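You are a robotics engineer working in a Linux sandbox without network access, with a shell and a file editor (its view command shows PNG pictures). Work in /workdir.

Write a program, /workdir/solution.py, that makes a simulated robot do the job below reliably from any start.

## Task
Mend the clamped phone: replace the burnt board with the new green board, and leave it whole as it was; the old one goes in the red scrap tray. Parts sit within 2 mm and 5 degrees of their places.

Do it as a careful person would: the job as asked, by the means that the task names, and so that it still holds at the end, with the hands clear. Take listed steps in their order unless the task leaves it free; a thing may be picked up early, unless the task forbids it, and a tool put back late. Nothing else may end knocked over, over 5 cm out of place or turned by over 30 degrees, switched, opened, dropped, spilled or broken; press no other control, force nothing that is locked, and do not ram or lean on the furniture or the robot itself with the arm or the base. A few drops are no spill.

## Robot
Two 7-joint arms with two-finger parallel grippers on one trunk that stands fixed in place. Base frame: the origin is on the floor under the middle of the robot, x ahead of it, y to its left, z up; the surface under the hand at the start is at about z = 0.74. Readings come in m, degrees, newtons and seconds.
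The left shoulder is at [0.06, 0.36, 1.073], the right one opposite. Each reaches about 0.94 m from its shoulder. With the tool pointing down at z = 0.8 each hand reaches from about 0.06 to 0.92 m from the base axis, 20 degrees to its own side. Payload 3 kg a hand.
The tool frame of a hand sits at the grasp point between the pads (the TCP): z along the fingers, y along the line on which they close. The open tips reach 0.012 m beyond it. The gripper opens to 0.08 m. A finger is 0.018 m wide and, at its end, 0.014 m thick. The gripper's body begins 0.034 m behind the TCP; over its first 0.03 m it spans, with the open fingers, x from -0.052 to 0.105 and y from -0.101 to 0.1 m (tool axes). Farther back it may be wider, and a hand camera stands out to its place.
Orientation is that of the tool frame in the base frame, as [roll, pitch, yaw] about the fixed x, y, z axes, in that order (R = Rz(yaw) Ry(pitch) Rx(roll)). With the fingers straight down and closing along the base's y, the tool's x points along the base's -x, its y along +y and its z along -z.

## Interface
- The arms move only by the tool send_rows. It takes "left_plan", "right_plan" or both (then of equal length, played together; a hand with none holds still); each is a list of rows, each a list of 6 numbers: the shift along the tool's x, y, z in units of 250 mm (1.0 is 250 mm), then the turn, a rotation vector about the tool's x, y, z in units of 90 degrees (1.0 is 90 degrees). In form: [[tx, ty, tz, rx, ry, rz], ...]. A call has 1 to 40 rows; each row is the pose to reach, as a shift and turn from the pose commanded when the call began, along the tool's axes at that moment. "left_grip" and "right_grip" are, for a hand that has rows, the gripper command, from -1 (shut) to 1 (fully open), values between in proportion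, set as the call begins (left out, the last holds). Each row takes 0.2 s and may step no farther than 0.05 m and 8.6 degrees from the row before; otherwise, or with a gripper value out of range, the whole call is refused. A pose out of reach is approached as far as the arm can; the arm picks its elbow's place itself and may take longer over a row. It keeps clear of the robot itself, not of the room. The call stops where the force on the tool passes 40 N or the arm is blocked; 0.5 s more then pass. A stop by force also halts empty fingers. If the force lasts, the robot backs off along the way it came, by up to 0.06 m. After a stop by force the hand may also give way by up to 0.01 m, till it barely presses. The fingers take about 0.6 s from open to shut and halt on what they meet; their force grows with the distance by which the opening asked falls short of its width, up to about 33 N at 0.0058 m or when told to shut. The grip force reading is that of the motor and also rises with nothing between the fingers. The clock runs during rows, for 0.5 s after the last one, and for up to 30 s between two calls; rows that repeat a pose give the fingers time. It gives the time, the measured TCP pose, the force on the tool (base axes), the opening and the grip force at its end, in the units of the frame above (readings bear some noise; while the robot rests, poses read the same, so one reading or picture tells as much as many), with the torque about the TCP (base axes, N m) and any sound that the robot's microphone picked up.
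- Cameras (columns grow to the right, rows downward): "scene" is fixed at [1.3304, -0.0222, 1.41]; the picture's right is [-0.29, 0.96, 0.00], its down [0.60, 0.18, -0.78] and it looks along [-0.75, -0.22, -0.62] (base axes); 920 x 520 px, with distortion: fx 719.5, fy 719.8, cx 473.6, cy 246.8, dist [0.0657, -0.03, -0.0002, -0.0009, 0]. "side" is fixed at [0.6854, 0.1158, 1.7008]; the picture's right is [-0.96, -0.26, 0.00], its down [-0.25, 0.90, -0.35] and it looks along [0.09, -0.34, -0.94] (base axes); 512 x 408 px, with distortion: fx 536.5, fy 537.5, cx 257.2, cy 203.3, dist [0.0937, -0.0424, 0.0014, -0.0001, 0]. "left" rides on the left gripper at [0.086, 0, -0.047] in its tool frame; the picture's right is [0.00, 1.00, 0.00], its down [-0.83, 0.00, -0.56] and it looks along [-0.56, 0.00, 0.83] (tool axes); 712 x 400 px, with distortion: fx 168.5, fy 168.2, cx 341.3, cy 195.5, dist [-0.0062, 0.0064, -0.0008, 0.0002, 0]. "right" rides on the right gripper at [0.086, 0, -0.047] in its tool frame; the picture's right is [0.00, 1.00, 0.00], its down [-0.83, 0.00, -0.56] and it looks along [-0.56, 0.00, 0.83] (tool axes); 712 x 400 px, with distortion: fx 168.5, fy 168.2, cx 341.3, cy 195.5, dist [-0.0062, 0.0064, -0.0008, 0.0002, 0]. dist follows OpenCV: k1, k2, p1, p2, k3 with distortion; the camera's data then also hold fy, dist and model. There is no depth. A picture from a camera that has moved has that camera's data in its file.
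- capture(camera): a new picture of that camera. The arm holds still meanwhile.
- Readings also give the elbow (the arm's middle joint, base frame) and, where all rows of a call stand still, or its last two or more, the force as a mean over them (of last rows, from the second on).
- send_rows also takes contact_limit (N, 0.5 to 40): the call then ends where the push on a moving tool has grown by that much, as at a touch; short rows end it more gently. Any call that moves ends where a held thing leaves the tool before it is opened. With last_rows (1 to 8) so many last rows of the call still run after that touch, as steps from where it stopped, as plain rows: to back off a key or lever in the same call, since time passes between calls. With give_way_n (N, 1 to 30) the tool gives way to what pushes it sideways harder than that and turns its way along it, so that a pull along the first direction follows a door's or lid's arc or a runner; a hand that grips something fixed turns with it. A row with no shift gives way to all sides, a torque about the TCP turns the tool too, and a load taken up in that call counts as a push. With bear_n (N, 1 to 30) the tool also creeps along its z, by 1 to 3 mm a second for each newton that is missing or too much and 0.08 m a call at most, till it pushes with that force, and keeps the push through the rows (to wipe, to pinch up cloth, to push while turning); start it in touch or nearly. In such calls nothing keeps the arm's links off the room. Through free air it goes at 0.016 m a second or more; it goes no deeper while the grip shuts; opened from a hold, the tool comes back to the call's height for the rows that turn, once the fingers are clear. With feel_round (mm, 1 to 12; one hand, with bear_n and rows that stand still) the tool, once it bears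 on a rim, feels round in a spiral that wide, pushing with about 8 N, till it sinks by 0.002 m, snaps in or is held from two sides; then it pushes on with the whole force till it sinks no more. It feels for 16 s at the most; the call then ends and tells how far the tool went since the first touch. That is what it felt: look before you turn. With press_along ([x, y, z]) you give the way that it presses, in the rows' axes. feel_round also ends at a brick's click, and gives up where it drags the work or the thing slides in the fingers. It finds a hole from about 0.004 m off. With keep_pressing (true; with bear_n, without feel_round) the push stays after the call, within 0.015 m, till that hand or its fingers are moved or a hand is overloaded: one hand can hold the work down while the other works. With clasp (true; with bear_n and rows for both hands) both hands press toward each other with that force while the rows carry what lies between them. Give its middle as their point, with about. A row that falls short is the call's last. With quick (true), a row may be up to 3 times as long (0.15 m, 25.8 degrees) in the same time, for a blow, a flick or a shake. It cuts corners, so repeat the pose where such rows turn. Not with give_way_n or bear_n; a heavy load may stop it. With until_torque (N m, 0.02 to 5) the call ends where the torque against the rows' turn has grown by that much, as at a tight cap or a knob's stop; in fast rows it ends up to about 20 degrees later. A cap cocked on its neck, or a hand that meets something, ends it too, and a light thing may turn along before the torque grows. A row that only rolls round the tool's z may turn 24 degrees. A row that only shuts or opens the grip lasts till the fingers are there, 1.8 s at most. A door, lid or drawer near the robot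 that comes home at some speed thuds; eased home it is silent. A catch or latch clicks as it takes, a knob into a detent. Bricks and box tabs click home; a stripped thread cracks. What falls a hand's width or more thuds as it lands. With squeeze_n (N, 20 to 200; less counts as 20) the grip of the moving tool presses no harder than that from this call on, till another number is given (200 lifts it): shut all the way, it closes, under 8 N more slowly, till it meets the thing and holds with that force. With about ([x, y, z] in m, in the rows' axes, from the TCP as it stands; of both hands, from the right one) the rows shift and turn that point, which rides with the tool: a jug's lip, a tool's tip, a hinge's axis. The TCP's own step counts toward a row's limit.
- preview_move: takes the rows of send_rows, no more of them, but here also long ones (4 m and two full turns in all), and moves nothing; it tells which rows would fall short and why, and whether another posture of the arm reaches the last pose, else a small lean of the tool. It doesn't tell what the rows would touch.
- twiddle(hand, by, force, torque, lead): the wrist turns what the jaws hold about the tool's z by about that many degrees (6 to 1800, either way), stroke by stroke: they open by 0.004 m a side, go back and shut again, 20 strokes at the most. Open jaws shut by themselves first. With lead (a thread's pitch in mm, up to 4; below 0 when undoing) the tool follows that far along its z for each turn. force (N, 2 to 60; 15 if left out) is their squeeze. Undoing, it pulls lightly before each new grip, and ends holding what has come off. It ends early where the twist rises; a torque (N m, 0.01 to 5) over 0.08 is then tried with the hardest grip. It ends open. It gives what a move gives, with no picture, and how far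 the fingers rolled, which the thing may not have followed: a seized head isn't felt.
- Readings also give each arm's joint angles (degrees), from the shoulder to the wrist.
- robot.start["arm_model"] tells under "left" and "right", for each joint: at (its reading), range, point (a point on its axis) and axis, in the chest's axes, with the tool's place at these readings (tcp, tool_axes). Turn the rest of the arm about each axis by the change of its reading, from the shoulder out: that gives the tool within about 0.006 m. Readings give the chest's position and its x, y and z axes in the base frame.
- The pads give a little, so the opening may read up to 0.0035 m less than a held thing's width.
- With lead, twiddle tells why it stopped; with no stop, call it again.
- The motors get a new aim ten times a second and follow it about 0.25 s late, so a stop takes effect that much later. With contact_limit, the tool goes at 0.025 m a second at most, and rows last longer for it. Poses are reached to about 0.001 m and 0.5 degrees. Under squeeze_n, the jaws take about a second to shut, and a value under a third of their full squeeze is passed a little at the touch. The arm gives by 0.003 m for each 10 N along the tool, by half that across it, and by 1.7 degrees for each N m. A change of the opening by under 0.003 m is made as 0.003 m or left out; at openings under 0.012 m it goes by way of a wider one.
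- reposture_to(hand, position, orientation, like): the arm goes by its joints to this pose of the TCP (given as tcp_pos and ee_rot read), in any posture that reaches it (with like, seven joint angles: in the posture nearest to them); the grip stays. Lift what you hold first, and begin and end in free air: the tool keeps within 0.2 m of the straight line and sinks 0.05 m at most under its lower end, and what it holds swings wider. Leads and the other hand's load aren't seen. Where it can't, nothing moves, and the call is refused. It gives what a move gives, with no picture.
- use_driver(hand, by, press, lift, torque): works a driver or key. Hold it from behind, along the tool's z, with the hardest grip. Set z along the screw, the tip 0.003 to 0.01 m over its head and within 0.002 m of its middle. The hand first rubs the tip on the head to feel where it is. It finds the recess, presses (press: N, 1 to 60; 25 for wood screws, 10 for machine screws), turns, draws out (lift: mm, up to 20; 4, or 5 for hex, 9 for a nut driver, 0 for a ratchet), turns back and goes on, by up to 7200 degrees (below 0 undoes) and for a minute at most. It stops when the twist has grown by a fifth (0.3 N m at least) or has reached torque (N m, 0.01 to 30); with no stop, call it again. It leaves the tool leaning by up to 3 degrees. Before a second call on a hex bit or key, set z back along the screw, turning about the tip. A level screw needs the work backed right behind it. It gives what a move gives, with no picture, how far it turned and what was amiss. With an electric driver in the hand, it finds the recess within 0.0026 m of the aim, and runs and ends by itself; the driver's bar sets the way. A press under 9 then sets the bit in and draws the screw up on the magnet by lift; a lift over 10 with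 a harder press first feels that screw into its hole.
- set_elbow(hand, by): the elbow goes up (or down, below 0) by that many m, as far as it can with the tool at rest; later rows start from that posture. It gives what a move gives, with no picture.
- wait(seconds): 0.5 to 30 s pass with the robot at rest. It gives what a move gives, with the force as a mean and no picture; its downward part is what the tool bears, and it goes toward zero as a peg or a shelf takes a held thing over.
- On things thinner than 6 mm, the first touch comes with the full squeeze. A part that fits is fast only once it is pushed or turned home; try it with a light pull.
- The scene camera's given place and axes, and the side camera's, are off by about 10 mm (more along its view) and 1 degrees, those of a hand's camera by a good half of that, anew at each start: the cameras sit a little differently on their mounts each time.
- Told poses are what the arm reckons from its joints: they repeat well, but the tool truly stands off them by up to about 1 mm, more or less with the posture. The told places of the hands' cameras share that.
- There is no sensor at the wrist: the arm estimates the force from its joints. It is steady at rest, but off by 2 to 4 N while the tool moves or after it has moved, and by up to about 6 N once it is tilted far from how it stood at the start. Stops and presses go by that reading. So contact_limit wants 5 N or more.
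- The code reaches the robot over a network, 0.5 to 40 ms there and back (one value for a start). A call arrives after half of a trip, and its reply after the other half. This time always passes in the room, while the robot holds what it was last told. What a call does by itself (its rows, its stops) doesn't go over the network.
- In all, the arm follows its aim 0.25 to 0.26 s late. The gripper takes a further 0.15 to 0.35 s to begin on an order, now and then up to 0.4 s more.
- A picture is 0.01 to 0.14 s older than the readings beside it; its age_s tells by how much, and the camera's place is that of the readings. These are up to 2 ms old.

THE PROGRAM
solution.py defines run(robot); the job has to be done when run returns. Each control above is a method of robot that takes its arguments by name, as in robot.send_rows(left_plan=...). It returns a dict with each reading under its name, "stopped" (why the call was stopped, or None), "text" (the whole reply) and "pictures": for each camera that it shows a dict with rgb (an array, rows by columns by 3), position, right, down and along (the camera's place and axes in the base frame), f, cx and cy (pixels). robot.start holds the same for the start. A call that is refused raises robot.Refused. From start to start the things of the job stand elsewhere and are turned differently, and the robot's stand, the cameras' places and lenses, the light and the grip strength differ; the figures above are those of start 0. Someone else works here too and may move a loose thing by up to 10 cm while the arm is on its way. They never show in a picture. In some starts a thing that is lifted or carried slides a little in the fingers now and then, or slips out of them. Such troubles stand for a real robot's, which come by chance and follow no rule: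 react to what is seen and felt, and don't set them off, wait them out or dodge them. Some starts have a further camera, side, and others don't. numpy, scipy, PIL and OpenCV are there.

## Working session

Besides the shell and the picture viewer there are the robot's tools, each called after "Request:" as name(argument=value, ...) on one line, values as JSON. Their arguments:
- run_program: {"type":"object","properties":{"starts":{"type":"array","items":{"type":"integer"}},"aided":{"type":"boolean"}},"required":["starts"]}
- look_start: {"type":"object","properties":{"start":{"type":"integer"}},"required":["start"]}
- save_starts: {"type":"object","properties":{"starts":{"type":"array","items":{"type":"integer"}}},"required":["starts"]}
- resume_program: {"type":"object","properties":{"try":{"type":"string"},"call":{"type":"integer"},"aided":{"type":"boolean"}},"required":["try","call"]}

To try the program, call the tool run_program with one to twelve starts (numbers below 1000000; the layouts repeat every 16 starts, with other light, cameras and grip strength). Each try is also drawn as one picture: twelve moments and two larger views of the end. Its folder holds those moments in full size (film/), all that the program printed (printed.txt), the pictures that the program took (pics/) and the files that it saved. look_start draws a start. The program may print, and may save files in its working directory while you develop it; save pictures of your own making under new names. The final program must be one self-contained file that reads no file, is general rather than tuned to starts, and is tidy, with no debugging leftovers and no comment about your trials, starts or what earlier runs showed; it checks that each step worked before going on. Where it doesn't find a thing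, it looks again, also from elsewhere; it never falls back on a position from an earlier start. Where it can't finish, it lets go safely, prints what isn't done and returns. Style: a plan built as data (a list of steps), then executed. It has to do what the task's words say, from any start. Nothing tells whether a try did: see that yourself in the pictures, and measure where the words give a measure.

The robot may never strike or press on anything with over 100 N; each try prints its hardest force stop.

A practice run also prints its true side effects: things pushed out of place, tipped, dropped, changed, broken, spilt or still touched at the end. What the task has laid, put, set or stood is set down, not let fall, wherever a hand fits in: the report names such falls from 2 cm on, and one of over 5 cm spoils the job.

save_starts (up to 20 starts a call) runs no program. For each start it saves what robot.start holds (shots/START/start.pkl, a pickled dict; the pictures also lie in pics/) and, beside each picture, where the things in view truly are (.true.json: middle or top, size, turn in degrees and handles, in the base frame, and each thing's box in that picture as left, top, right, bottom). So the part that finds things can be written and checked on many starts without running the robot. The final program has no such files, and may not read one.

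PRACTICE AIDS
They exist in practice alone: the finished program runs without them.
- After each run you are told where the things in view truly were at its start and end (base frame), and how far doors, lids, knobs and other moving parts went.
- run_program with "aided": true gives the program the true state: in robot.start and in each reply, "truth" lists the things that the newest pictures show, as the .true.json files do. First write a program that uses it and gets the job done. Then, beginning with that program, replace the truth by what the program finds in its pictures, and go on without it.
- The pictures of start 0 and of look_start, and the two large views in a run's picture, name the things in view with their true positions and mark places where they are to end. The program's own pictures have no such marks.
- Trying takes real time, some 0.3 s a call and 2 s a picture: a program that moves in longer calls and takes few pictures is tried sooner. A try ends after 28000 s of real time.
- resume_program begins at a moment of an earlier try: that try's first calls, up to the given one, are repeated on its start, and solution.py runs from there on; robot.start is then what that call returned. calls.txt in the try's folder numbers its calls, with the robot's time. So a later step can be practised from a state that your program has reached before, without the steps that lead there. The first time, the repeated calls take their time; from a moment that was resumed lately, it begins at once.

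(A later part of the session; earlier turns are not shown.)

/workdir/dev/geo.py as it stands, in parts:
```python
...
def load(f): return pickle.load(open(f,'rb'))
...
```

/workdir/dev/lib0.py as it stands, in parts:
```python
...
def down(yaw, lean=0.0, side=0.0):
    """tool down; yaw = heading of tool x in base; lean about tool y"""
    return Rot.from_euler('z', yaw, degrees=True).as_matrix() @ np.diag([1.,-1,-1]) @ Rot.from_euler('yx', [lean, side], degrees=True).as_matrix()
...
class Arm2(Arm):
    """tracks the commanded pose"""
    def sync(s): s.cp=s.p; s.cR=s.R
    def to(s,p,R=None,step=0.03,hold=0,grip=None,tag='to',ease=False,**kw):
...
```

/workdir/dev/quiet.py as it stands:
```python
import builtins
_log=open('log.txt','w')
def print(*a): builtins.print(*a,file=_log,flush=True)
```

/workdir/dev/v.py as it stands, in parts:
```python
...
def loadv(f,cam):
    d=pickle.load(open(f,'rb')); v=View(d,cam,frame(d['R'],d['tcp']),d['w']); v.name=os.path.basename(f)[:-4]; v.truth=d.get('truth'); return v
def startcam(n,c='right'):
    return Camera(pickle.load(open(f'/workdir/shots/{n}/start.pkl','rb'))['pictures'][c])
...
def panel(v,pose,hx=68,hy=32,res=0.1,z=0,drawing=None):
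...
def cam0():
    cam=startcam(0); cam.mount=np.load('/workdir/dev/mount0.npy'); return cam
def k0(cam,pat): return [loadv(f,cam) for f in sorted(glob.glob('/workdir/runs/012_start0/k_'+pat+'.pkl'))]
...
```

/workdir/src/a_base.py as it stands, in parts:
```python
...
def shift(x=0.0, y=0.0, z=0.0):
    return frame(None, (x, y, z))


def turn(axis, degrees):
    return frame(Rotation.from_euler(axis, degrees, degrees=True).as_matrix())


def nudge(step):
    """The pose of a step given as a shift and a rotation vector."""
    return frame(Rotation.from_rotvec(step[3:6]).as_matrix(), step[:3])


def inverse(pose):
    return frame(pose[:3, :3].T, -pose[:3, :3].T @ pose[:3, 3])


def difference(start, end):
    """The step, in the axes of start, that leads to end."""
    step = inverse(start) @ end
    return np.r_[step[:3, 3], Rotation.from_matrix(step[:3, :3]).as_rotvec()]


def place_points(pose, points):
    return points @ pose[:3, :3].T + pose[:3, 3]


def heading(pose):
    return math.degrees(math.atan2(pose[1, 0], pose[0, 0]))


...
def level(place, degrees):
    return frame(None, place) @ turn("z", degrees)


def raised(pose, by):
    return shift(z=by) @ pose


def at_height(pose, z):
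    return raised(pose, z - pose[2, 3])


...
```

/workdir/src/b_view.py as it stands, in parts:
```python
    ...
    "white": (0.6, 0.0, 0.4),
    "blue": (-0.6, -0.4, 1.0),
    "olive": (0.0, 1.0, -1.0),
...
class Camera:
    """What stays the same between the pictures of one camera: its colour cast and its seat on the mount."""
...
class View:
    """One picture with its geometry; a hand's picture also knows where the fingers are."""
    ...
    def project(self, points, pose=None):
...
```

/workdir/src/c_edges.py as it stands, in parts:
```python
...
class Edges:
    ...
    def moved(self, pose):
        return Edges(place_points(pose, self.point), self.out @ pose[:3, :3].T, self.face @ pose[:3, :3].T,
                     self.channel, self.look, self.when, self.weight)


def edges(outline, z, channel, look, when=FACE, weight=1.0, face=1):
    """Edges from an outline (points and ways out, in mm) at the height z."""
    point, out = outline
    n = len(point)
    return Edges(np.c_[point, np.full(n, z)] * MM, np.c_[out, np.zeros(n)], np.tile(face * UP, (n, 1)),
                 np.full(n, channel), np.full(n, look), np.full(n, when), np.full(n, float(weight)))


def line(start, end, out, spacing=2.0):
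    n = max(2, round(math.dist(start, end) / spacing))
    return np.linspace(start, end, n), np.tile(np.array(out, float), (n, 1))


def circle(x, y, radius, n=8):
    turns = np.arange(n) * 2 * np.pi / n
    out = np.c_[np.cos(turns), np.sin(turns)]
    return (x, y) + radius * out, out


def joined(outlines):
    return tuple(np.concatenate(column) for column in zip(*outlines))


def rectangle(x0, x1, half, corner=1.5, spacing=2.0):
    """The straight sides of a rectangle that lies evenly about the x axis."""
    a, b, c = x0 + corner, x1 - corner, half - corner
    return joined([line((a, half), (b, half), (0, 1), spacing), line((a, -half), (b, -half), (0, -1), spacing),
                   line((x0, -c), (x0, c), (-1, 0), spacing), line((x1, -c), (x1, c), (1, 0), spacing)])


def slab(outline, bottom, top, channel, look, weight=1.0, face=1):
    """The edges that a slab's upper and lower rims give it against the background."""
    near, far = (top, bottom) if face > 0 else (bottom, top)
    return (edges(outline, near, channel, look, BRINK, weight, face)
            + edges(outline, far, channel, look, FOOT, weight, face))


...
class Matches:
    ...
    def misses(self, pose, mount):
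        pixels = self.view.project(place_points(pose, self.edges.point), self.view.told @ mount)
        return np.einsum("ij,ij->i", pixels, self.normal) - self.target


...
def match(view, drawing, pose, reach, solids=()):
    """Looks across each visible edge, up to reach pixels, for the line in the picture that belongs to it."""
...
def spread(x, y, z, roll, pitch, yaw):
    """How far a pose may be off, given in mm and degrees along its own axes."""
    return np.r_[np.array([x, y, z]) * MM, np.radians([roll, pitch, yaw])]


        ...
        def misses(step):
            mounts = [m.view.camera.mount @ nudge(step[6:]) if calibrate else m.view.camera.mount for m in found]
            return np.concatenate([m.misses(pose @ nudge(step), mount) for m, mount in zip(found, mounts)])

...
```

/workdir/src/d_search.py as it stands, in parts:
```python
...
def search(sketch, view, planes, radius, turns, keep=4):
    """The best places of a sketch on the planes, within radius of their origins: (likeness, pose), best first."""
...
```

```bash
cd /workdir; sed -i 's/"blue": (-0.6, -0.4, 1.0)/"blue": (0.0, -1.0, 1.0)/' src/b_view.py; python - <<'E'
import json,glob,pickle
d=pickle.load(open('runs/008_start9/g02_phone.pkl','rb'))
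for t in d['truth']: print({k:v for k,v in t.items() if k not in('box','boxes')})
E
cat > t.py <<'E'
exec(open('dev/v.py').read())
cam=cam0(); P=at_height(np.load('dev/phone0.npy'),0.7)
s=k0(cam,'shell*')
cv2.imwrite('v.png',np.vstack([np.hstack([panel(s[i],P,hx=100,hy=65,z=56,res=0.25) for i in (1,3)]),np.hstack([cv2.resize(s[i].picture['rgb'][0:260,150:550,::-1],None,fx=2,fy=2,interpolation=cv2.INTER_CUBIC) for i in (1,3)])]))
E
python t.py
```

```text
{'name': 'new green board', 'centre': [0.714, -0.203, 0.758], 'size': [0.044, 0.11, 0.003], 'yaw': -180.0, 'tilt': 0, 'foot_top_z': [0.756, 0.759]}
{'name': 'small screen', 'centre': [0.836, -0.231, 0.787], 'size': [0.046, 0.053, 0.004], 'yaw': -180.0, 'tilt': 0, 'foot_top_z': [0.785, 0.789]}
{'name': 'keypad', 'centre': [0.836, -0.175, 0.789], 'size': [0.046, 0.054, 0.007], 'yaw': -180.0, 'tilt': 0, 'foot_top_z': [0.785, 0.792]}
{'name': 'rear shell', 'centre': [0.836, -0.203, 0.781], 'size': [0.052, 0.12, 0.015], 'yaw': -180.0, 'tilt': 0, 'foot_top_z': [0.774, 0.789]}
{'name': 'front cover', 'centre': [0.836, -0.203, 0.785], 'size': [0.052, 0.12, 0.013], 'yaw': -180.0, 'tilt': 0, 'foot_top_z': [0.778, 0.791]}
{'name': 'scrap', 'top': [0.631, -0.203, 0.752], 'size': [0.07, 0.144], 'yaw': -180.0}
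{'name': 'phone vice', 'centre': [0.836, -0.203, 0.762], 'size': [0.11, 0.16, 0.029], 'yaw': -180.0, 'tilt': 0, 'foot_top_z': [0.748, 0.777]}
{'name': 'repair job board', 'centre': [0.836, -0.213, 0.748], 'size': [0.5, 0.29, 0.016], 'yaw': -180.0, 'tilt': 0, 'foot_top_z': [0.74, 0.756]}
{'name': 'repair leaflet', 'centre': [0.834, -0.484, 0.873], 'size': [0.42, 0.193, 0.265], 'yaw': 179.0, 'tilt': 0, 'foot_top_z': [0.74, 1.005]}
{'name': 'red scrap tray', 'centre': [0.631, -0.203, 0.757], 'size': [0.076, 0.15, 0.018], 'yaw': -180.0, 'tilt': 0, 'foot_top_z': [0.748, 0.766]}
```

View /workdir/v.png

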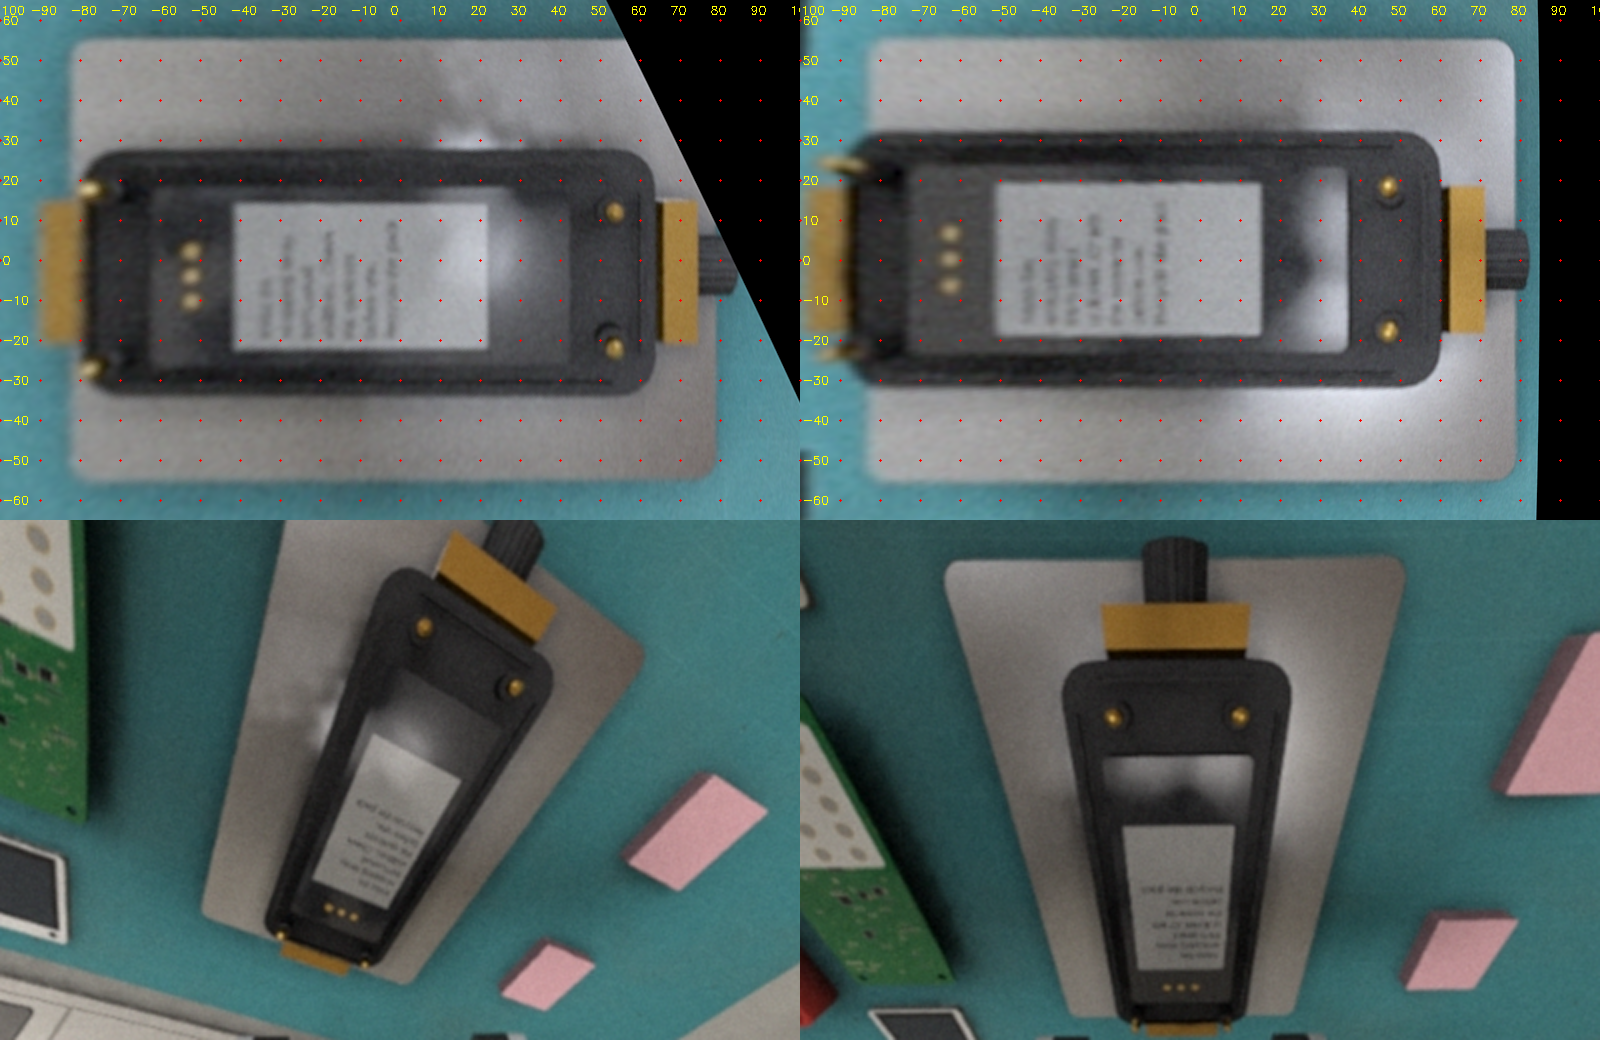

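```bash
cd /workdir; cat > src/e_parts.py <<'E'


# ------------------------------------------------------------------ the things of the job
# Lengths in mm. A part's frame lies under its middle, x toward the keypad's end of the phone. The vice's frame
# lies on the mat, under the phone's middle.

BLUE, DARK, WHITE, GREEN = (0.42, 0.58, 1.05), (0.45, 0.45, 0.47), (1.45, 1.45, 1.45), (0.5, 0.9, 0.52)
SOOT, STAIN, RED, DEEP_RED = (0.66, 0.72, 0.52), (1.15, 1.1, 1.0), (1.3, 0.4, 0.36), (0.9, 0.24, 0.22)


@dataclass(eq=False)
class Thing:
    name: str
    size: tuple
    drawing: Edges
    sketch: list
    face: float
    seat: np.ndarray = field(default_factory=shift)
    grip: float = 0.0

    def solid(self, pose, margin=0.0):
        length, width, height = np.array(self.size) * MM
        return (pose, np.array([-length / 2, -width / 2, 0]) - margin,
                np.array([length / 2, width / 2, height]) + margin)


def window(x0, x1, half):
    point, out = rectangle(x0, x1, half)
    return slab((point, -out), 11.8, 13, "blue", BRIGHTER)


def holes(x, y, z):
    return edges(joined([circle(x, side * y, 1.6) for side in (-1, 1)]), z, "light", DARKER, weight=0.5)


def key_grid():
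    rows = [line((x, y - 3.5), (x, y + 3.5), (1, 0)) for x in np.arange(-1.5, 2) * 7.6 - 3 for y in (-11.35, 0, 11.35)]
    columns = [line((x - 2, y), (x + 2, y), (0, 1), 1.4) for x in np.arange(-2, 3) * 7.6 - 3 for y in (-5.68, 5.68)]
    return edges(joined(rows + columns), 6.7, "light", GROOVE)


def board_edges():
    return (edges(rectangle(3, 47, 19.1, 2.5, 1.5), 3.4, "white", BRIGHTER)
            + slab(rectangle(-55, 55, 22, 5), 1.8, 3.4, "olive", BRIGHTER, 0.5))


COVER = Thing(
    "front cover", (120, 52, 13),
    window(3.4, 46.6, 19.55) + edges(rectangle(-43.6, -6.3, 17.75), 13, "blue", DARKER)
    + slab(rectangle(-59.9, 59.9, 25.9, 9), 0, 11.3, "blue", BRIGHTER, 0.5),
    [(-60, 60, -26, 26, BLUE), (3, 47, -19, 19, (0.6, 0.6, 0.6)), (-44, -6, -18, 18, (0.6, 0.6, 0.6))],
    face=13, seat=shift(z=30.2 * MM), grip=2.0)
KEYPAD = Thing(
    "keypad", (54, 46, 7),
    key_grid() + slab(rectangle(-23.3, 17.3, 18.65, 3), 2, 4.8, "light", DARKER, 0.5)
    + slab(rectangle(-27, 27, 23, 4), 0, 2, "white", BRIGHTER, 0.5),
    [(-30, 30, -26, 26, (0.7, 0.8, 0.8)), (-27, 27, -23, 23, WHITE), (-23.5, 17.5, -19, 19, DARK)]
    + [(x - 3.3, x + 3.3, y - 5.2, y + 5.2, WHITE) for x in np.arange(-2, 3) * 7.6 - 3 for y in (-11.35, 0, 11.35)],
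    face=4, seat=shift(28 * MM, 0, 37.3 * MM), grip=0.5)
SCREEN = Thing(
    "screen", (53, 46, 4),
    edges(rectangle(-17.8, 24.9, 20, 2, 1.5), 4, "light", DARKER)
    + slab(rectangle(-26.5, 26.5, 23, 4), 0, 4, "white", BRIGHTER, 0.5),
    [(-29.5, 29.5, -26, 26, (0.7, 0.8, 0.8)), (-26.5, 26.5, -23, 23, WHITE), (-18, 24.5, -20, 20, DARK)],
    face=4, seat=shift(-28 * MM, 0, 37.2 * MM), grip=0.7)
BURNT = Thing(
    "burnt board", (110, 44, 3.4), board_edges(),
    [(-55, 55, -22, 22, SOOT), (-32, -10, -9, 11, (0.45, 0.4, 0.38)), (3, 47, -19, 19, STAIN)],
    face=3.4, seat=shift(z=34 * MM), grip=-0.5)
NEW = Thing(
    "new board", (110, 44, 3.4), board_edges() + holes(50, 13, 3.4),
    [(-55, 55, -22, 22, GREEN), (3, 47, -19, 19, (1.6, 1.6, 1.55))],
    face=3.4, seat=BURNT.seat, grip=-0.5)
TRAY = Thing(
    "scrap tray", (150, 76, 18), slab(rectangle(-75, 75, 38, 10, 3), 0, 18, "red", BRIGHTER),
    [(-83, 83, -46, 46, (0.6, 0.9, 0.9)), (-75, 75, -38, 38, RED), (-71, 71, -34, 34, DEEP_RED)], face=18)
VICE = Thing(
    "vice", (160, 110, 9.2),
    slab(rectangle(-80, 80, 55, 6, 3), 0, 9.2, "teal", DARKER)
    + edges(rectangle(61.5, 69, 15, 1.5, 1.5), 29, "brass", BRIGHTER, BRINK)
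    + edges(rectangle(-69, -61.5, 15, 1.5, 3), 29, "brass", BRIGHTER, BRINK), [], face=9.2)
PHONE = Thing(
    "phone", (120, 52, 44), COVER.drawing.moved(COVER.seat) + key_grid().moved(KEYPAD.seat),
    [(-60, 60, -26, 26, BLUE), (3, 47, -20, 20, DARK), (6, 44, -17, 17, WHITE), (-44, -6, -18, 18, DARK)], face=43.2)
E
cat >> dev/v.py <<'E'
def overlay(v,items,crop=None,sc=2):
    im=cv2.resize((np.clip(v.rgb/1.7,0,1)**0.8*255).astype(np.uint8)[:,:,::-1],None,fx=sc,fy=sc,interpolation=cv2.INTER_CUBIC)
    for drawing,pose,*sol in items:
        m=match(v,drawing,pose,1.5,*sol)
        if not m: continue
        px=v.project(place_points(pose,m.edges.point)); r=m.misses(pose,v.camera.mount)
        for p,e,s in zip(px,r,m.strength):
            cv2.circle(im,tuple(np.round(((p+.5)*sc-.5)*4).astype(int)),4,(0,255,0) if s>.5 and abs(e)<.8 else (0,0,255),-1,cv2.LINE_AA,2)
    if crop: im=im[crop[1]*sc:crop[3]*sc,crop[0]*sc:crop[2]*sc]
    im=np.ascontiguousarray(im); cv2.putText(im,getattr(v,'name',''),(4,14),0,.5,(0,255,255),1); return im
def grid(ims,cols,out='/workdir/v.png'):
    ims=list(ims)
    while len(ims)%cols: ims.append(np.zeros_like(ims[0]))
    cv2.imwrite(out,np.vstack([np.hstack(ims[i:i+cols]) for i in range(0,len(ims),cols)]))
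def dstr(a,b):
    d=difference(a,b); return ' '.join(f'{x:5.1f}' for x in np.r_[d[:3]*1000,np.degrees(d[3:])])
RUNS={**{n:f'/workdir/runs/007_start{n}' for n in (1,2,3,4)},**{n:f'/workdir/runs/008_start{n}' for n in (5,6,7,8,9,10,11,12,13,14,15)}}
E
cat > t.py <<'E'
exec(open('dev/v.py').read())
from scipy.optimize import least_squares
TRUE=level((.836,-.203,.748),90)
res={}
for n,run in RUNS.items():
    cam=startcam(n); vs=[loadv(f,cam) for f in sorted(glob.glob(run+'/g0[1-4]*.pkl'))]
    ps=[];sc=[]
    for v in vs:
        l,r=search(PHONE.sketch,v,[level((0.83,-0.2,0.791),0)],0.05,range(72,109,6))[0]
        p,s=fit(COVER.drawing,r@shift(z=-.013),[v],spread(5,5,8,1,1,3),(6,4,2.5))
        p,s=fit(PHONE.drawing,p@inverse(COVER.seat),[v],spread(5,5,5,2,2,3),(1.5,1.5,1.5)); ps.append(p); sc+=[l,s]
    pts=box(-.04,.04,-.02,.02,.043,.043)
    def f(x): return np.concatenate([(v.project(place_points(TRUE@turn('z',x[6]),pts),v.told@nudge(x[:6]))-v.project(place_points(p,pts))).ravel() for v,p in zip(vs,ps)])
    x=least_squares(f,np.zeros(7),x_scale=1e-3).x; cam.mount=nudge(x[:6])
    M=MOUNT.copy(); MOUNT[:]=M*10
    p,s=fit(PHONE.drawing,TRUE@turn('z',x[6]),vs,spread(.01,.01,.01,.03,.03,3),(1.5,1.5,1.5),calibrate=True); MOUNT[:]=M
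    q,s2=fit(VICE.drawing,p,vs,spread(3,3,.01,.03,.03,3),(3,1.5,1.5),[PHONE.solid(p,-0.001)])
    print(n,np.array(sc),'|',dstr(np.eye(4),cam.mount),'| h %.2f %.2f | vice'%(heading(p),s),dstr(p,q),round(s2,2))
    res[n]=(cam.mount,p)
pickle.dump(res,open('dev/cal.pkl','wb'))
grid([overlay(v,[(PHONE.drawing,p),(VICE.drawing,q,[PHONE.solid(p,-0.001)])],(200,0,600,300)) for v in vs],2)
E
python t.py
```

```text
1 [0.96 0.94 0.91 0.95 0.82 0.87 0.85 0.88] |  -1.7  -1.1  10.3  -0.4   0.1  -0.0 | h 89.98 0.83 | vice   0.6  -0.1  -0.0   0.0   0.0   0.0 0.72
2 [0.96 0.94 0.92 0.92 0.93 0.86 0.9  0.88] |   3.5  -4.4  -2.3  -0.7   0.0   0.4 | h 90.12 0.88 | vice   0.1  -0.0  -0.0   0.0   0.0   0.1 0.8
3 [0.93 0.93 0.78 0.94 0.68 0.33 0.75 0.9 ] |   1.9   1.0 -10.1   0.2  -0.3  -0.9 | h 89.88 0.87 | vice   0.3  -0.0   0.0   0.0   0.0  -0.0 0.77
4 [0.93 0.93 0.83 0.92 0.74 0.27 0.76 0.41] |  -2.0  -5.6   6.7  -0.7  -2.6   1.1 | h 87.72 0.28 | vice  -1.9   1.8   0.0   0.0   0.0  -0.3 0.3
5 [0.97 0.94 0.93 0.92 0.92 0.89 0.89 0.91] |   0.9  -0.8   1.0   0.2  -0.9   0.3 | h 89.28 0.78 | vice   0.7   0.3  -0.0   0.0  -0.0  -0.0 0.67
6 [0.96 0.89 0.92 0.88 0.91 0.84 0.86 0.84] |  -0.3  -3.8  -1.3  -0.4  -0.7   0.9 | h 89.76 0.81 | vice   0.2   0.0   0.0   0.0   0.0  -0.0 0.79
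7 [0.85 0.96 0.62 0.93 0.55 0.92 0.52 0.9 ] |   1.4   5.1 -13.0  -0.4   0.4  -0.3 | h 89.97 0.90 | vice   0.1  -0.1  -0.0   0.0   0.0   0.0 0.83
8 [0.96 0.91 0.94 0.94 0.88 0.9  0.91 0.88] |   0.5   3.7   7.9   0.6  -0.4   0.2 | h 89.93 0.87 | vice   0.3  -0.1  -0.0   0.0   0.0   0.0 0.8
9 [0.97 0.93 0.94 0.94 0.9  0.88 0.91 0.91] |   1.0   0.5   4.5  -0.4  -0.0  -0.1 | h 90.00 0.87 | vice   0.3   0.1  -0.0   0.0   0.0   0.2 0.78
10 [0.97 0.93 0.94 0.95 0.88 0.9  0.9  0.9 ] |  -5.3   1.2   7.0   0.3   0.2   0.1 | h 89.94 0.86 | vice   0.5  -0.1  -0.0   0.0   0.0   0.1 0.8
11 [0.96 0.88 0.92 0.92 0.92 0.88 0.89 0.87] |  -2.1  -2.2  -2.9  -0.2  -0.2  -0.1 | h 89.89 0.86 | vice   0.2  -0.0   0.0   0.0   0.0   0.1 0.82
12 [0.96 0.95 0.93 0.91 0.91 0.87 0.9  0.9 ] |   4.8   0.9   2.0   0.1  -0.3  -0.7 | h 90.00 0.88 | vice   0.5  -0.1  -0.0   0.0   0.0   0.0 0.81
13 [0.92 0.93 0.76 0.91 0.71 0.89 0.7  0.89] |   5.9   1.2  -8.3  -0.4  -0.1  -0.2 | h 89.94 0.89 | vice   0.4  -0.1   0.0   0.0   0.0  -0.0 0.84
14 [0.93 0.93 0.86 0.95 0.72 0.37 0.74 0.4 ] |  -3.1  -7.0  11.0  -0.3  -0.9  -0.3 | h 89.80 0.66 | vice   0.5   0.3  -0.0   0.0   0.0   0.0 0.58
15 [0.89 0.93 0.72 0.93 0.66 0.91 0.63 0.89] |  -1.0   4.4  -9.6  -0.2   0.2  -0.2 | h 89.98 0.89 | vice   0.3   0.1  -0.0   0.0   0.0  -0.0 0.86
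```

View /workdir/v.png

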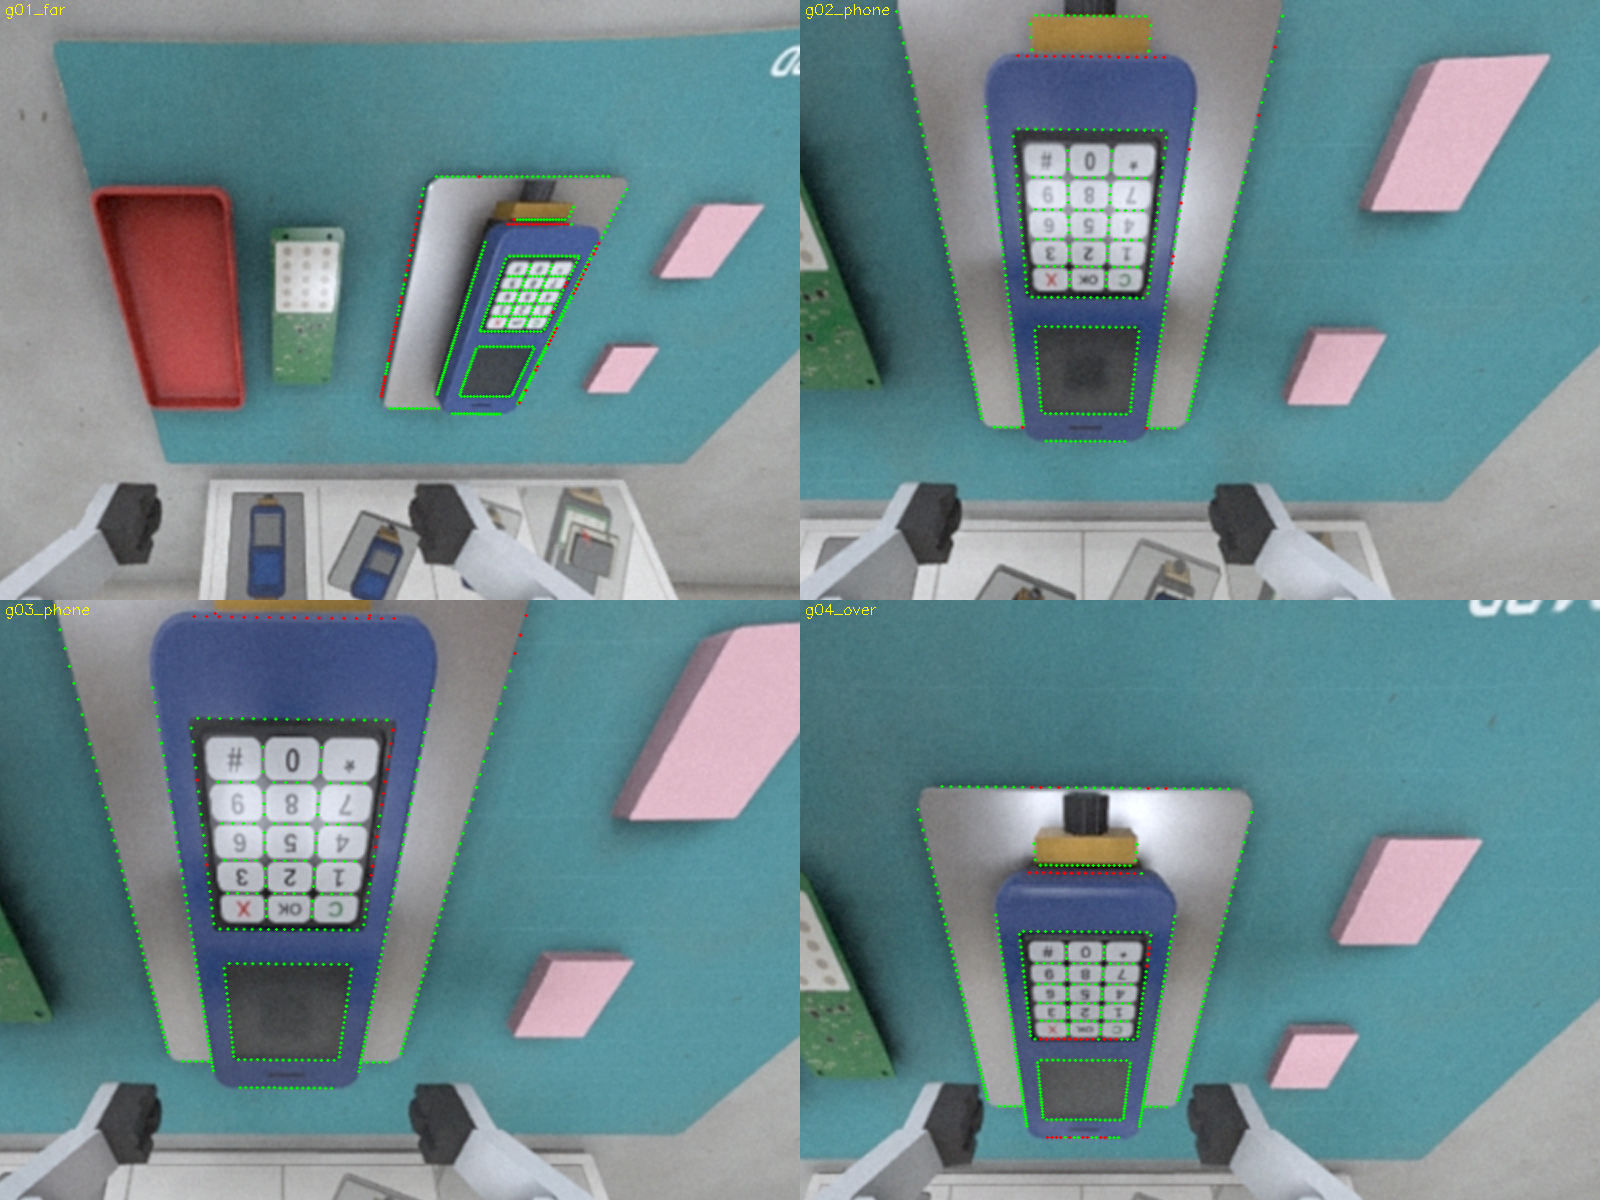

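```bash
cd /workdir; sed -i 's/\[level((0.83,-0.2,0.791),0)\],0.05,range(72,109,6))\[0\]/[level((0.83,-0.2,z),0) for z in (.775,.783,.791,.799,.807)],0.04,range(78,103,6))[0]/' t.py; python t.py | cut -c1-150 | awk '{print}' | grep -E '^(3|4|14|5|1) '
cat > t3.py <<'E'
exec(open('dev/v.py').read())
from collections import defaultdict
cal=pickle.load(open('dev/cal.pkl','rb'))
NAMES={COVER:'front cover',KEYPAD:'keypad',SCREEN:'small screen',BURNT:'burnt board',NEW:'new green board'}
order=[COVER,KEYPAD,SCREEN,BURNT,NEW,SCREEN,KEYPAD,COVER]
st=defaultdict(list)
def vec(a,b): d=difference(a,b); return np.r_[d[:3]*1000,np.degrees(d[3:])]
for n in (1,3,4,9,12,14):
    cam=startcam(n); cam.mount,P=cal[n]
    fs=sorted(glob.glob(RUNS[n]+'/g*.pkl'))[3:]
    for i,part in enumerate(order):
        V={f.split('_')[-1][:-4]:loadv(f,cam) for f in fs[6*i:6*i+6]}
        def tp(v):
            t=[t for t in v.truth if t['name']==NAMES[part]][0]; return level(t['centre'][:2]+[t['foot_top_z'][0]],t['yaw']-90)
        ref=P@part.seat if i<4 else tp(V['over'])
        p,s=fit(part.drawing,ref@shift(.001,-.001,.001),[V['over'],V['near']],spread(5,5,5,5,5,5),(4,2.5,1.5,1.5)); st[i,part.name,'lying'].append(np.r_[vec(ref,p),s])
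        exp=inverse(raised(V['near'].tool,-.012))@ref
        for k in ('held','carried','pre'):
            v=V[k]; q,s=fit(part.drawing,v.tool@exp@shift(.001,0,.001),[v],spread(5,2,5,.3,5,.3),(4,2.5,1.5,1.5)); st[i,part.name,k].append(np.r_[vec(v.tool@exp,q),s])
        if i>=4:
            v=V['pre']; a,s=fit(VICE.drawing,P,[v],spread(3,3,.01,.03,.03,3),(3,1.5,1.5),[PHONE.solid(P,-.001),part.solid(q,.001)]); st[i,'vice','pre'].append(np.r_[vec(P,a),s])
            v=V['left']; a,s=fit(VICE.drawing,P,[v],spread(3,3,.01,.03,.03,3),(3,1.5,1.5),[PHONE.solid(P,-.001)]); st[i,'vice','left'].append(np.r_[vec(P,a),s])
            q,s=fit(part.drawing,a@part.seat,[v],spread(5,5,5,5,5,5),(4,2.5,1.5,1.5)); st[i,part.name,'seated'].append(np.r_[vec(a@part.seat,q),s])
for k,a in st.items():
    a=np.array(a); print(f'{str(k):32s}',' '.join(f'{m:5.1f}±{s:3.1f}' for m,s in zip(np.median(a,0)[:6],a.std(0))),f'{a[:,6].min():.2f}-{a[:,6].max():.2f}')
E
python t3.py
```

```text
1 [0.96 0.94 0.92 0.95 0.87 0.87 0.91 0.88] |  -1.7  -1.1  10.3  -0.4   0.1  -0.0 | h 89.98 0.83 | vice   0.6  -0.1  -0.0   0.0   0.0   0.0 0.72
3 [0.96 0.93 0.93 0.94 0.92 0.9  0.91 0.9 ] |   1.9   1.1 -10.1   0.2  -0.3  -0.9 | h 89.87 0.87 | vice   0.3  -0.0   0.0   0.0   0.0  -0.0 0.77
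4 [0.96 0.93 0.93 0.92 0.85 0.83 0.9  0.86] |  -6.2  -3.9  13.6  -0.4  -0.4  -0.4 | h 89.97 0.80 | vice   0.4  -0.2  -0.0   0.0   0.0   0.0 0.73
5 [0.97 0.94 0.93 0.92 0.92 0.89 0.89 0.91] |   0.9  -0.8   1.0   0.2  -0.9   0.3 | h 89.28 0.78 | vice   0.7   0.3  -0.0   0.0  -0.0  -0.0 0.67
14 [0.97 0.93 0.95 0.95 0.85 0.85 0.89 0.88] |  -4.7  -8.4  12.8  -1.2  -0.2  -0.9 | h 90.73 0.72 | vice  -0.2  -0.3  -0.0   0.0   0.0  -0.6 0.49
(0, 'front cover', 'lying')        0.2±0.4  -0.1±0.2   0.4±0.5   0.2±0.3  -0.0±0.6  -0.0±0.0 0.63-0.84
(0, 'front cover', 'held')         1.3±0.6  -0.5±0.4   0.5±0.3  -0.0±0.0  -0.2±0.3   0.1±0.0 0.57-0.76
(0, 'front cover', 'carried')      1.5±0.5  -0.1±0.4   0.3±0.2  -0.1±0.1  -0.2±0.3   0.0±0.0 0.60-0.77
(0, 'front cover', 'pre')          1.5±0.6  -0.4±0.4   0.4±0.3  -0.0±0.1  -0.3±0.3   0.0±0.0 0.65-0.84
(1, 'keypad', 'lying')             0.2±0.6   0.1±0.2   0.1±0.5   0.1±0.3   0.6±0.7   0.0±0.1 0.74-0.84
(1, 'keypad', 'held')              0.7±0.5   0.3±0.4   0.4±0.9   0.0±0.1  -0.6±0.3   0.1±0.1 0.71-0.80
(1, 'keypad', 'carried')           0.7±0.5   0.1±0.3   0.2±0.9   0.0±0.1  -0.5±0.3   0.0±0.1 0.74-0.83
(1, 'keypad', 'pre')               0.9±0.9   0.2±0.3   0.5±1.0   0.0±0.1  -0.4±1.7   0.0±0.1 0.60-0.82
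(2, 'screen', 'lying')             0.2±0.3   0.2±0.1   0.1±0.4   0.0±0.2   0.2±0.3   0.0±0.1 0.86-0.97
(2, 'screen', 'held')              0.1±0.3  -0.2±0.5   0.8±1.0   0.0±0.0   0.3±0.4   0.0±0.1 0.84-0.87
(2, 'screen', 'carried')          -0.2±0.3  -0.3±0.5   0.7±0.9   0.0±0.0   0.3±0.3   0.0±0.1 0.88-0.94
(2, 'screen', 'pre')               0.2±0.4  -0.2±0.3   0.7±0.7   0.0±0.0   0.2±0.3   0.0±0.1 0.91-0.96
(3, 'burnt board', 'lying')        0.3±0.2   0.2±0.2   0.1±0.3   0.3±0.5   0.3±0.2   0.1±0.1 0.77-0.89
(3, 'burnt board', 'held')         0.5±0.6   0.1±0.3   0.3±0.4   0.0±0.0   0.3±0.4  -0.0±0.2 0.79-0.89
(3, 'burnt board', 'carried')      0.4±0.6   0.1±0.5  -0.2±0.4   0.0±0.0   0.3±0.4  -0.0±0.2 0.79-0.86
(3, 'burnt board', 'pre')          0.4±0.7   0.2±0.4  -0.1±0.5  -0.0±0.0   0.1±0.3   0.0±0.2 0.70-0.88
(4, 'new board', 'lying')          0.5±0.1  -0.1±0.1  -0.2±0.3   0.1±0.4   0.1±0.4  -0.0±0.3 0.79-0.96
(4, 'new board', 'held')           0.5±0.2   0.2±0.5  -0.2±0.8   0.0±0.0   0.3±0.3   0.0±0.2 0.83-0.91
(4, 'new board', 'carried')        0.8±0.2   0.0±0.5  -0.2±0.9   0.0±0.0   0.3±0.3   0.0±0.2 0.87-0.94
(4, 'new board', 'pre')            0.4±1.9  -0.1±0.4  -0.5±0.8   0.0±0.0   0.2±0.5   0.0±0.1 0.39-0.94
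(4, 'vice', 'pre')                 0.1±0.4  -0.0±0.5  -0.0±0.0   0.0±0.0   0.0±0.0   0.0±0.1 0.44-0.92
(4, 'vice', 'left')                0.3±0.4   0.3±0.4  -0.0±0.0   0.0±0.0   0.0±0.0   0.1±0.0 0.61-0.94
(4, 'new board', 'seated')         0.6±0.5  -0.4±0.2   0.3±0.6  -0.2±0.3   0.2±0.3  -0.0±0.1 0.92-0.94
(5, 'screen', 'lying')            -0.1±0.5  -0.2±0.2  -0.6±0.5  -0.0±0.4   0.4±0.6   0.1±0.4 0.73-0.97
(5, 'screen', 'held')              0.2±2.0  -0.4±0.3  -0.8±0.8   0.0±0.1   0.4±0.7  -0.0±0.1 0.44-0.96
(5, 'screen', 'carried')          -0.1±2.1  -0.4±0.3  -0.7±0.7   0.0±0.1   0.3±1.2   0.0±0.0 0.45-0.93
(5, 'screen', 'pre')               0.0±1.0  -0.1±0.4  -0.6±0.7   0.1±0.1   0.4±1.2  -0.0±0.0 0.46-0.97
(5, 'vice', 'pre')                 0.3±0.3   0.1±0.4  -0.0±0.0  -0.0±0.0   0.0±0.0  -0.0±0.3 0.59-0.96
(5, 'vice', 'left')                0.1±0.3   0.1±0.2  -0.0±0.0  -0.0±0.0   0.0±0.0  -0.0±0.0 0.64-0.89
(5, 'screen', 'seated')            0.3±0.3  -0.2±0.1  -0.2±0.4   0.1±0.1   0.4±0.3   0.1±0.1 0.94-0.99
(6, 'keypad', 'lying')             0.3±0.7  -0.1±0.3  -0.0±0.4   0.1±0.4  -0.6±0.6   0.0±0.3 0.77-0.87
(6, 'keypad', 'held')              1.0±2.1  -0.1±0.3  -0.2±1.0  -0.0±0.1  -0.4±0.4  -0.0±0.1 0.67-0.83
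(6, 'keypad', 'carried')           0.8±2.1  -0.1±0.3   0.0±0.7  -0.0±0.1  -0.4±0.4  -0.0±0.1 0.68-0.79
(6, 'keypad', 'pre')               1.0±2.0   0.0±0.3  -0.1±0.9  -0.0±0.1  -0.3±0.3   0.0±0.1 0.63-0.80
(6, 'vice', 'pre')                 0.4±1.3   0.1±0.3  -0.0±0.0   0.0±0.0   0.0±0.0  -0.0±0.2 0.49-0.77
(6, 'vice', 'left')               -1.7±1.1  -0.0±0.2   0.0±0.0   0.0±0.0   0.0±0.0   0.1±0.3 0.49-0.85
(6, 'keypad', 'seated')            1.7±1.6  -0.1±0.4   0.2±0.9   0.1±0.3   0.5±0.3  -0.2±0.3 0.82-0.88
(7, 'front cover', 'lying')       -0.3±0.5  -0.2±0.3   0.2±0.5   0.3±0.5  -0.2±0.5  -0.0±0.4 0.78-0.93
(7, 'front cover', 'held')         0.5±0.8  -0.4±0.4   0.1±0.6  -0.0±0.1  -0.2±0.4   0.1±0.2 0.60-0.77
(7, 'front cover', 'carried')      0.6±0.3  -0.5±0.4   0.6±0.6   0.0±0.1  -0.2±0.3   0.1±0.2 0.61-0.78
(7, 'front cover', 'pre')          0.7±0.4  -0.5±0.5   0.5±0.8   0.0±0.1  -0.4±0.3   0.0±0.2 0.63-0.79
(7, 'vice', 'pre')                 0.4±0.5  -0.0±0.4  -0.0±0.0  -0.0±0.0   0.0±0.0   0.1±0.1 0.54-0.95
(7, 'vice', 'left')                0.6±0.5  -0.4±0.3  -0.0±0.0   0.0±0.0   0.0±0.0   0.0±0.1 0.62-0.95
(7, 'front cover', 'seated')      -0.2±0.4   0.1±0.2   0.5±0.4   0.4±0.1  -0.1±0.3  -0.1±0.4 0.84-0.90
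```

```bash
cd /workdir; cat > dev/e9.py <<'E'
def run(robot):
    import builtins
    a=Arm2(robot); a.sync()
    builtins.print([j['range'] for j in robot.start['arm_model']['right']['joints']] if 'joints' in robot.start['arm_model']['right'] else robot.start['arm_model']['right'])
    a.to([0.78,-0.203,0.85],down(90))
    for row in ([0,0.1,0,0,0,0],[0,0.4,0,0,0,0],[0,-0.4,0,0,0,0],[0,0,0,0,0,0.6],[0,0,0,0,0,-1.9]):
        r=robot.preview_move(right_plan=[row]); builtins.print(row,{k:v for k,v in r.items() if k not in('pictures',)})
E
cat dev/quiet.py dev/lib0.py dev/e9.py > solution.py
cat > t.py <<'E'
exec(open('dev/v.py').read())
import time
for n in (0,1,2,3,4,5,8,13):
    pics=pickle.load(open(f'shots/{n}/start.pkl','rb'))['pictures']
    v=View(pics['scene'],Camera(pics['scene'])); t=time.time()
    r=search(PHONE.sketch,v,[level((0.6,0,0.79),0)],0.45,range(0,360,10),3)
    print(n,round(time.time()-t,1),[(round(a,2),(b[:2,3]*1000).round().tolist(),round(heading(b))) for a,b in r])
E
python t.py
```

```text
0 2.1 [(0.94, [808.0, -198.0], 90), (0.69, [808.0, -148.0], -90), (0.64, [796.0, -200.0], 110)]
1 2.0 [(0.91, [841.0, -183.0], 90), (0.66, [868.0, -219.0], -20), (0.62, [841.0, -134.0], -90)]
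2 1.9 [(0.95, [826.0, -218.0], 90), (0.63, [826.0, -166.0], -90), (0.63, [859.0, -250.0], -10)]
3 1.8 [(0.92, [828.0, -186.0], 90), (0.64, [828.0, -136.0], -90), (0.61, [838.0, -184.0], 120)]
4 1.9 [(0.95, [816.0, -216.0], 90), (0.66, [841.0, -248.0], -10), (0.64, [822.0, -165.0], -100)]
5 1.9 [(0.88, [858.0, -183.0], 90), (0.64, [858.0, -135.0], -90), (0.62, [867.0, -182.0], 120)]
8 2.0 [(0.96, [837.0, -216.0], 90), (0.67, [864.0, -246.0], -10), (0.62, [837.0, -165.0], -90)]
13 2.0 [(0.96, [816.0, -204.0], 90), (0.68, [846.0, -236.0], -10), (0.66, [818.0, -153.0], -90)]
```

Request:
run_program(starts=[0], aided=true)

```text
start 0: the program ran to its end; ended at 3 s after 6 calls; force stops 0; side effects: none; picture: runs/013_start0/film.png
truly, at the start (base frame, m): new green board middle [0.714, -0.203, 0.758], turned 180.0 degrees; small screen middle [0.836, -0.231, 0.787], turned -180.0 degrees; keypad middle [0.836, -0.176, 0.789], turned 180.0 degrees; rear shell middle [0.836, -0.203, 0.781], turned -180.0 degrees; front cover middle [0.836, -0.203, 0.785], turned -180.0 degrees; scrap top [0.631, -0.203, 0.752], turned 180.0 degrees; red scrap tray middle [0.631, -0.203, 0.757], turned 180.0 degrees; repair leaflet middle [0.825, -0.48, 0.873], turned -179.0 degrees
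truly, at the end (base frame, m): new green board middle [0.714, -0.203, 0.758], turned 180.0 degrees; small screen middle [0.836, -0.231, 0.787], turned -180.0 degrees; keypad middle [0.836, -0.176, 0.789], turned 180.0 degrees; rear shell middle [0.836, -0.203, 0.781], turned -180.0 degrees; front cover middle [0.836, -0.203, 0.785], turned -180.0 degrees; scrap top [0.631, -0.203, 0.752], turned 180.0 degrees; phone vice middle [0.836, -0.203, 0.762], turned -180.0 degrees; repair job board middle [0.836, -0.213, 0.748], turned 180.0 degrees; red scrap tray middle [0.631, -0.203, 0.757], turned 180.0 degrees; repair leaflet middle [0.825, -0.48, 0.873], turned -179.0 degrees
 0, 'foot_top_z': [0.785, 0.792]}, {'name': 'rear shell', 'centre': [0.836, -0.203, 0.781], 'size': [0.052, 0.12, 0.015], 'yaw': -180.0, 'tilt': 0, 'foot_top_z': [0.774, 0.789]}, {'name': 'front cover', 'centre': [0.836, -0.203, 0.785], 'size': [0.052, 0.12, 0.013], 'yaw': -180.0, 'tilt': 0, 'foot_top_z': [0.778, 0.791]}, {'name': 'scrap', 'top': [0.631, -0.203, 0.752], 'size': [0.07, 0.144], 'yaw': 180.0}, {'name': 'phone vice', 'centre': [0.836, -0.203, 0.762], 'size': [0.11, 0.16, 0.029], 'yaw': -180.0, 'tilt': 0, 'foot_top_z': [0.748, 0.777]}, {'name': 'repair job board', 'centre': [0.836, -0.213, 0.748], 'size': [0.5, 0.29, 0.016], 'yaw': 180.0, 'tilt': 0, 'foot_top_z': [0.74, 0.756]}, {'name': 'red scrap tray', 'centre': [0.631, -0.203, 0.757], 'size': [0.076, 0.15, 0.018], 'yaw': 180.0, 'tilt': 0, 'foot_top_z': [0.748, 0.766]}, {'name': 'repair leaflet', 'centre': [0.825, -0.48, 0.873], 'size': [0.42, 0.193, 0.265], 'yaw': -179.0, 'tilt': 0, 'foot_top_z': [0.74, 1.005]}]}
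[0, 0, 0, 0, 0, -1.9] {'stopped': None, 'text': 'every row is in reach', 'every row is in reach': '', 'truth': [{'name': 'new green board', 'centre': [0.714, -0.203, 0.758], 'size': [0.044, 0.11, 0.003], 'yaw': 180.0, 'tilt': 0, 'foot_top_z': [0.756, 0.759]}, {'name': 'small screen', 'centre': [0.836, -0.231, 0.787], 'size': [0.046, 0.053, 0.004], 'yaw': -180.0, 'tilt': 0, 'foot_top_z': [0.785, 0.789]}, {'name': 'keypad', 'centre': [0.836, -0.176, 0.789], 'size': [0.046, 0.054, 0.007], 'yaw': 180.0, 'tilt': 0, 'foot_top_z': [0.785, 0.792]}, {'name': 'rear shell', 'centre': [0.836, -0.203, 0.781], 'size': [0.052, 0.12, 0.015], 'yaw': -180.0, 'tilt': 0, 'foot_top_z': [0.774, 0.789]}, {'name': 'front cover', 'centre': [0.836, -0.203, 0.785], 'size': [0.052, 0.12, 0.013], 'yaw': -180.0, 'tilt': 0, 'foot_top_z': [0.778, 0.791]}, {'name': 'scrap', 'top': [0.631, -0.203, 0.752], 'size': [0.07, 0.144], 'yaw': 180.0}, {'name': 'phone vice', 'centre': [0.836, -0.203, 0.762], 'size': [0.11, 0.16, 0.029], 'yaw': -180.0, 'tilt': 0, 'foot_top_z': [0.748, 0.777]}, {'name': 'repair job board', 'centre': [0.836, -0.213, 0.748], 'size': [0.5, 0.29, 0.016], 'yaw': 180.0, 'tilt': 0, 'foot_top_z': [0.74, 0.756]}, {'name': 'red scrap tray', 'centre': [0.631, -0.203, 0.757], 'size': [0.076, 0.15, 0.018], 'yaw': 180.0, 'tilt': 0, 'foot_top_z': [0.748, 0.766]}, {'name': 'repair leaflet', 'centre': [0.825, -0.48, 0.873], 'size': [0.42, 0.193, 0.265], 'yaw': -179.0, 'tilt': 0, 'foot_top_z': [0.74, 1.005]}]}
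```

```bash
cd /workdir; sed "s/'truth'.*//" runs/013_start0/printed.txt | cut -c1-1500
```

```text
{'at': [-3.65, -20.13, 0.68, 149.5, 0.29, 50.65, -3.15], 'range': [[-164.0, 164.0], [-99.0, 99.0], [-164.0, 164.0], [6.0, 174.0], [-164.0, 164.0], [-33.0, 179.0], [-209.0, 119.0]], 'point': [[0.06, -0.36, 0.0], [0.06, -0.36, 0.0], [-0.0485, -0.3531, 0.2967], [0.0288, -0.357, 0.3251], [0.3775, -0.3761, 0.1453], [0.3775, -0.3761, 0.1453], [0.4653, -0.381, 0.0383]], 'axis': [[0.0, 0.0, 1.0], [0.0637, 0.998, 0.0], [-0.3435, 0.0219, 0.9389], [0.0525, 0.9986, -0.0041], [0.7719, -0.0432, -0.6343], [0.0558, 0.9984, -0.0001], [-0.0002, -0.0001, -1.0]], 'slides': [False, False, False, False, False, False, False], 'tcp': [0.4653, -0.381, -0.0617], 'tool_axes': [[-1.0, 0.0008, 0.0002], [0.0008, 1.0, -0.0001], [-0.0002, -0.0001, -1.0]]}
[0, 0.1, 0, 0, 0, 0] {'stopped': None, 'text': 'every row is in reach', 'every row is in reach': '', 
[0, 0.4, 0, 0, 0, 0] {'stopped': None, 'text': 'right hand would fall short: row 1 (row 1: the arm is stretched; short by 0.028 m and 0.0 degrees; no clear posture reaches the last pose from here; it does with the tool turned by [0.0, -30.0, 0.0] degrees about the base axes)', 'right hand would fall short': 'row 1 (row 1: the arm is stretched; short by 0.028 m and 0.0 degrees; no clear posture reaches the last pose from here; it does with the tool turned by [0.0, -30.0, 0.0] degrees about the base axes)', 
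[0, -0.4, 0, 0, 0, 0] {'stopped': None, 'text': 'every row is in reach', 'every row is in reach': '', 
[0, 0, 0, 0, 0, 0.6] {'stopped': None, 'text': 'right hand would fall short: row 1 (row 1: joint 7 at its end (1 is at the shoulder); short by 0.0 m and 11.0 degrees; another posture of the arm reaches the last pose)', 'right hand would fall short': 'row 1 (row 1: joint 7 at its end (1 is at the shoulder); short by 0.0 m and 11.0 degrees; another posture of the arm reaches the last pose)', 
[0, 0, 0, 0, 0, -1.9] {'stopped': None, 'text': 'every row is in reach', 'every row is in reach': '', 
```

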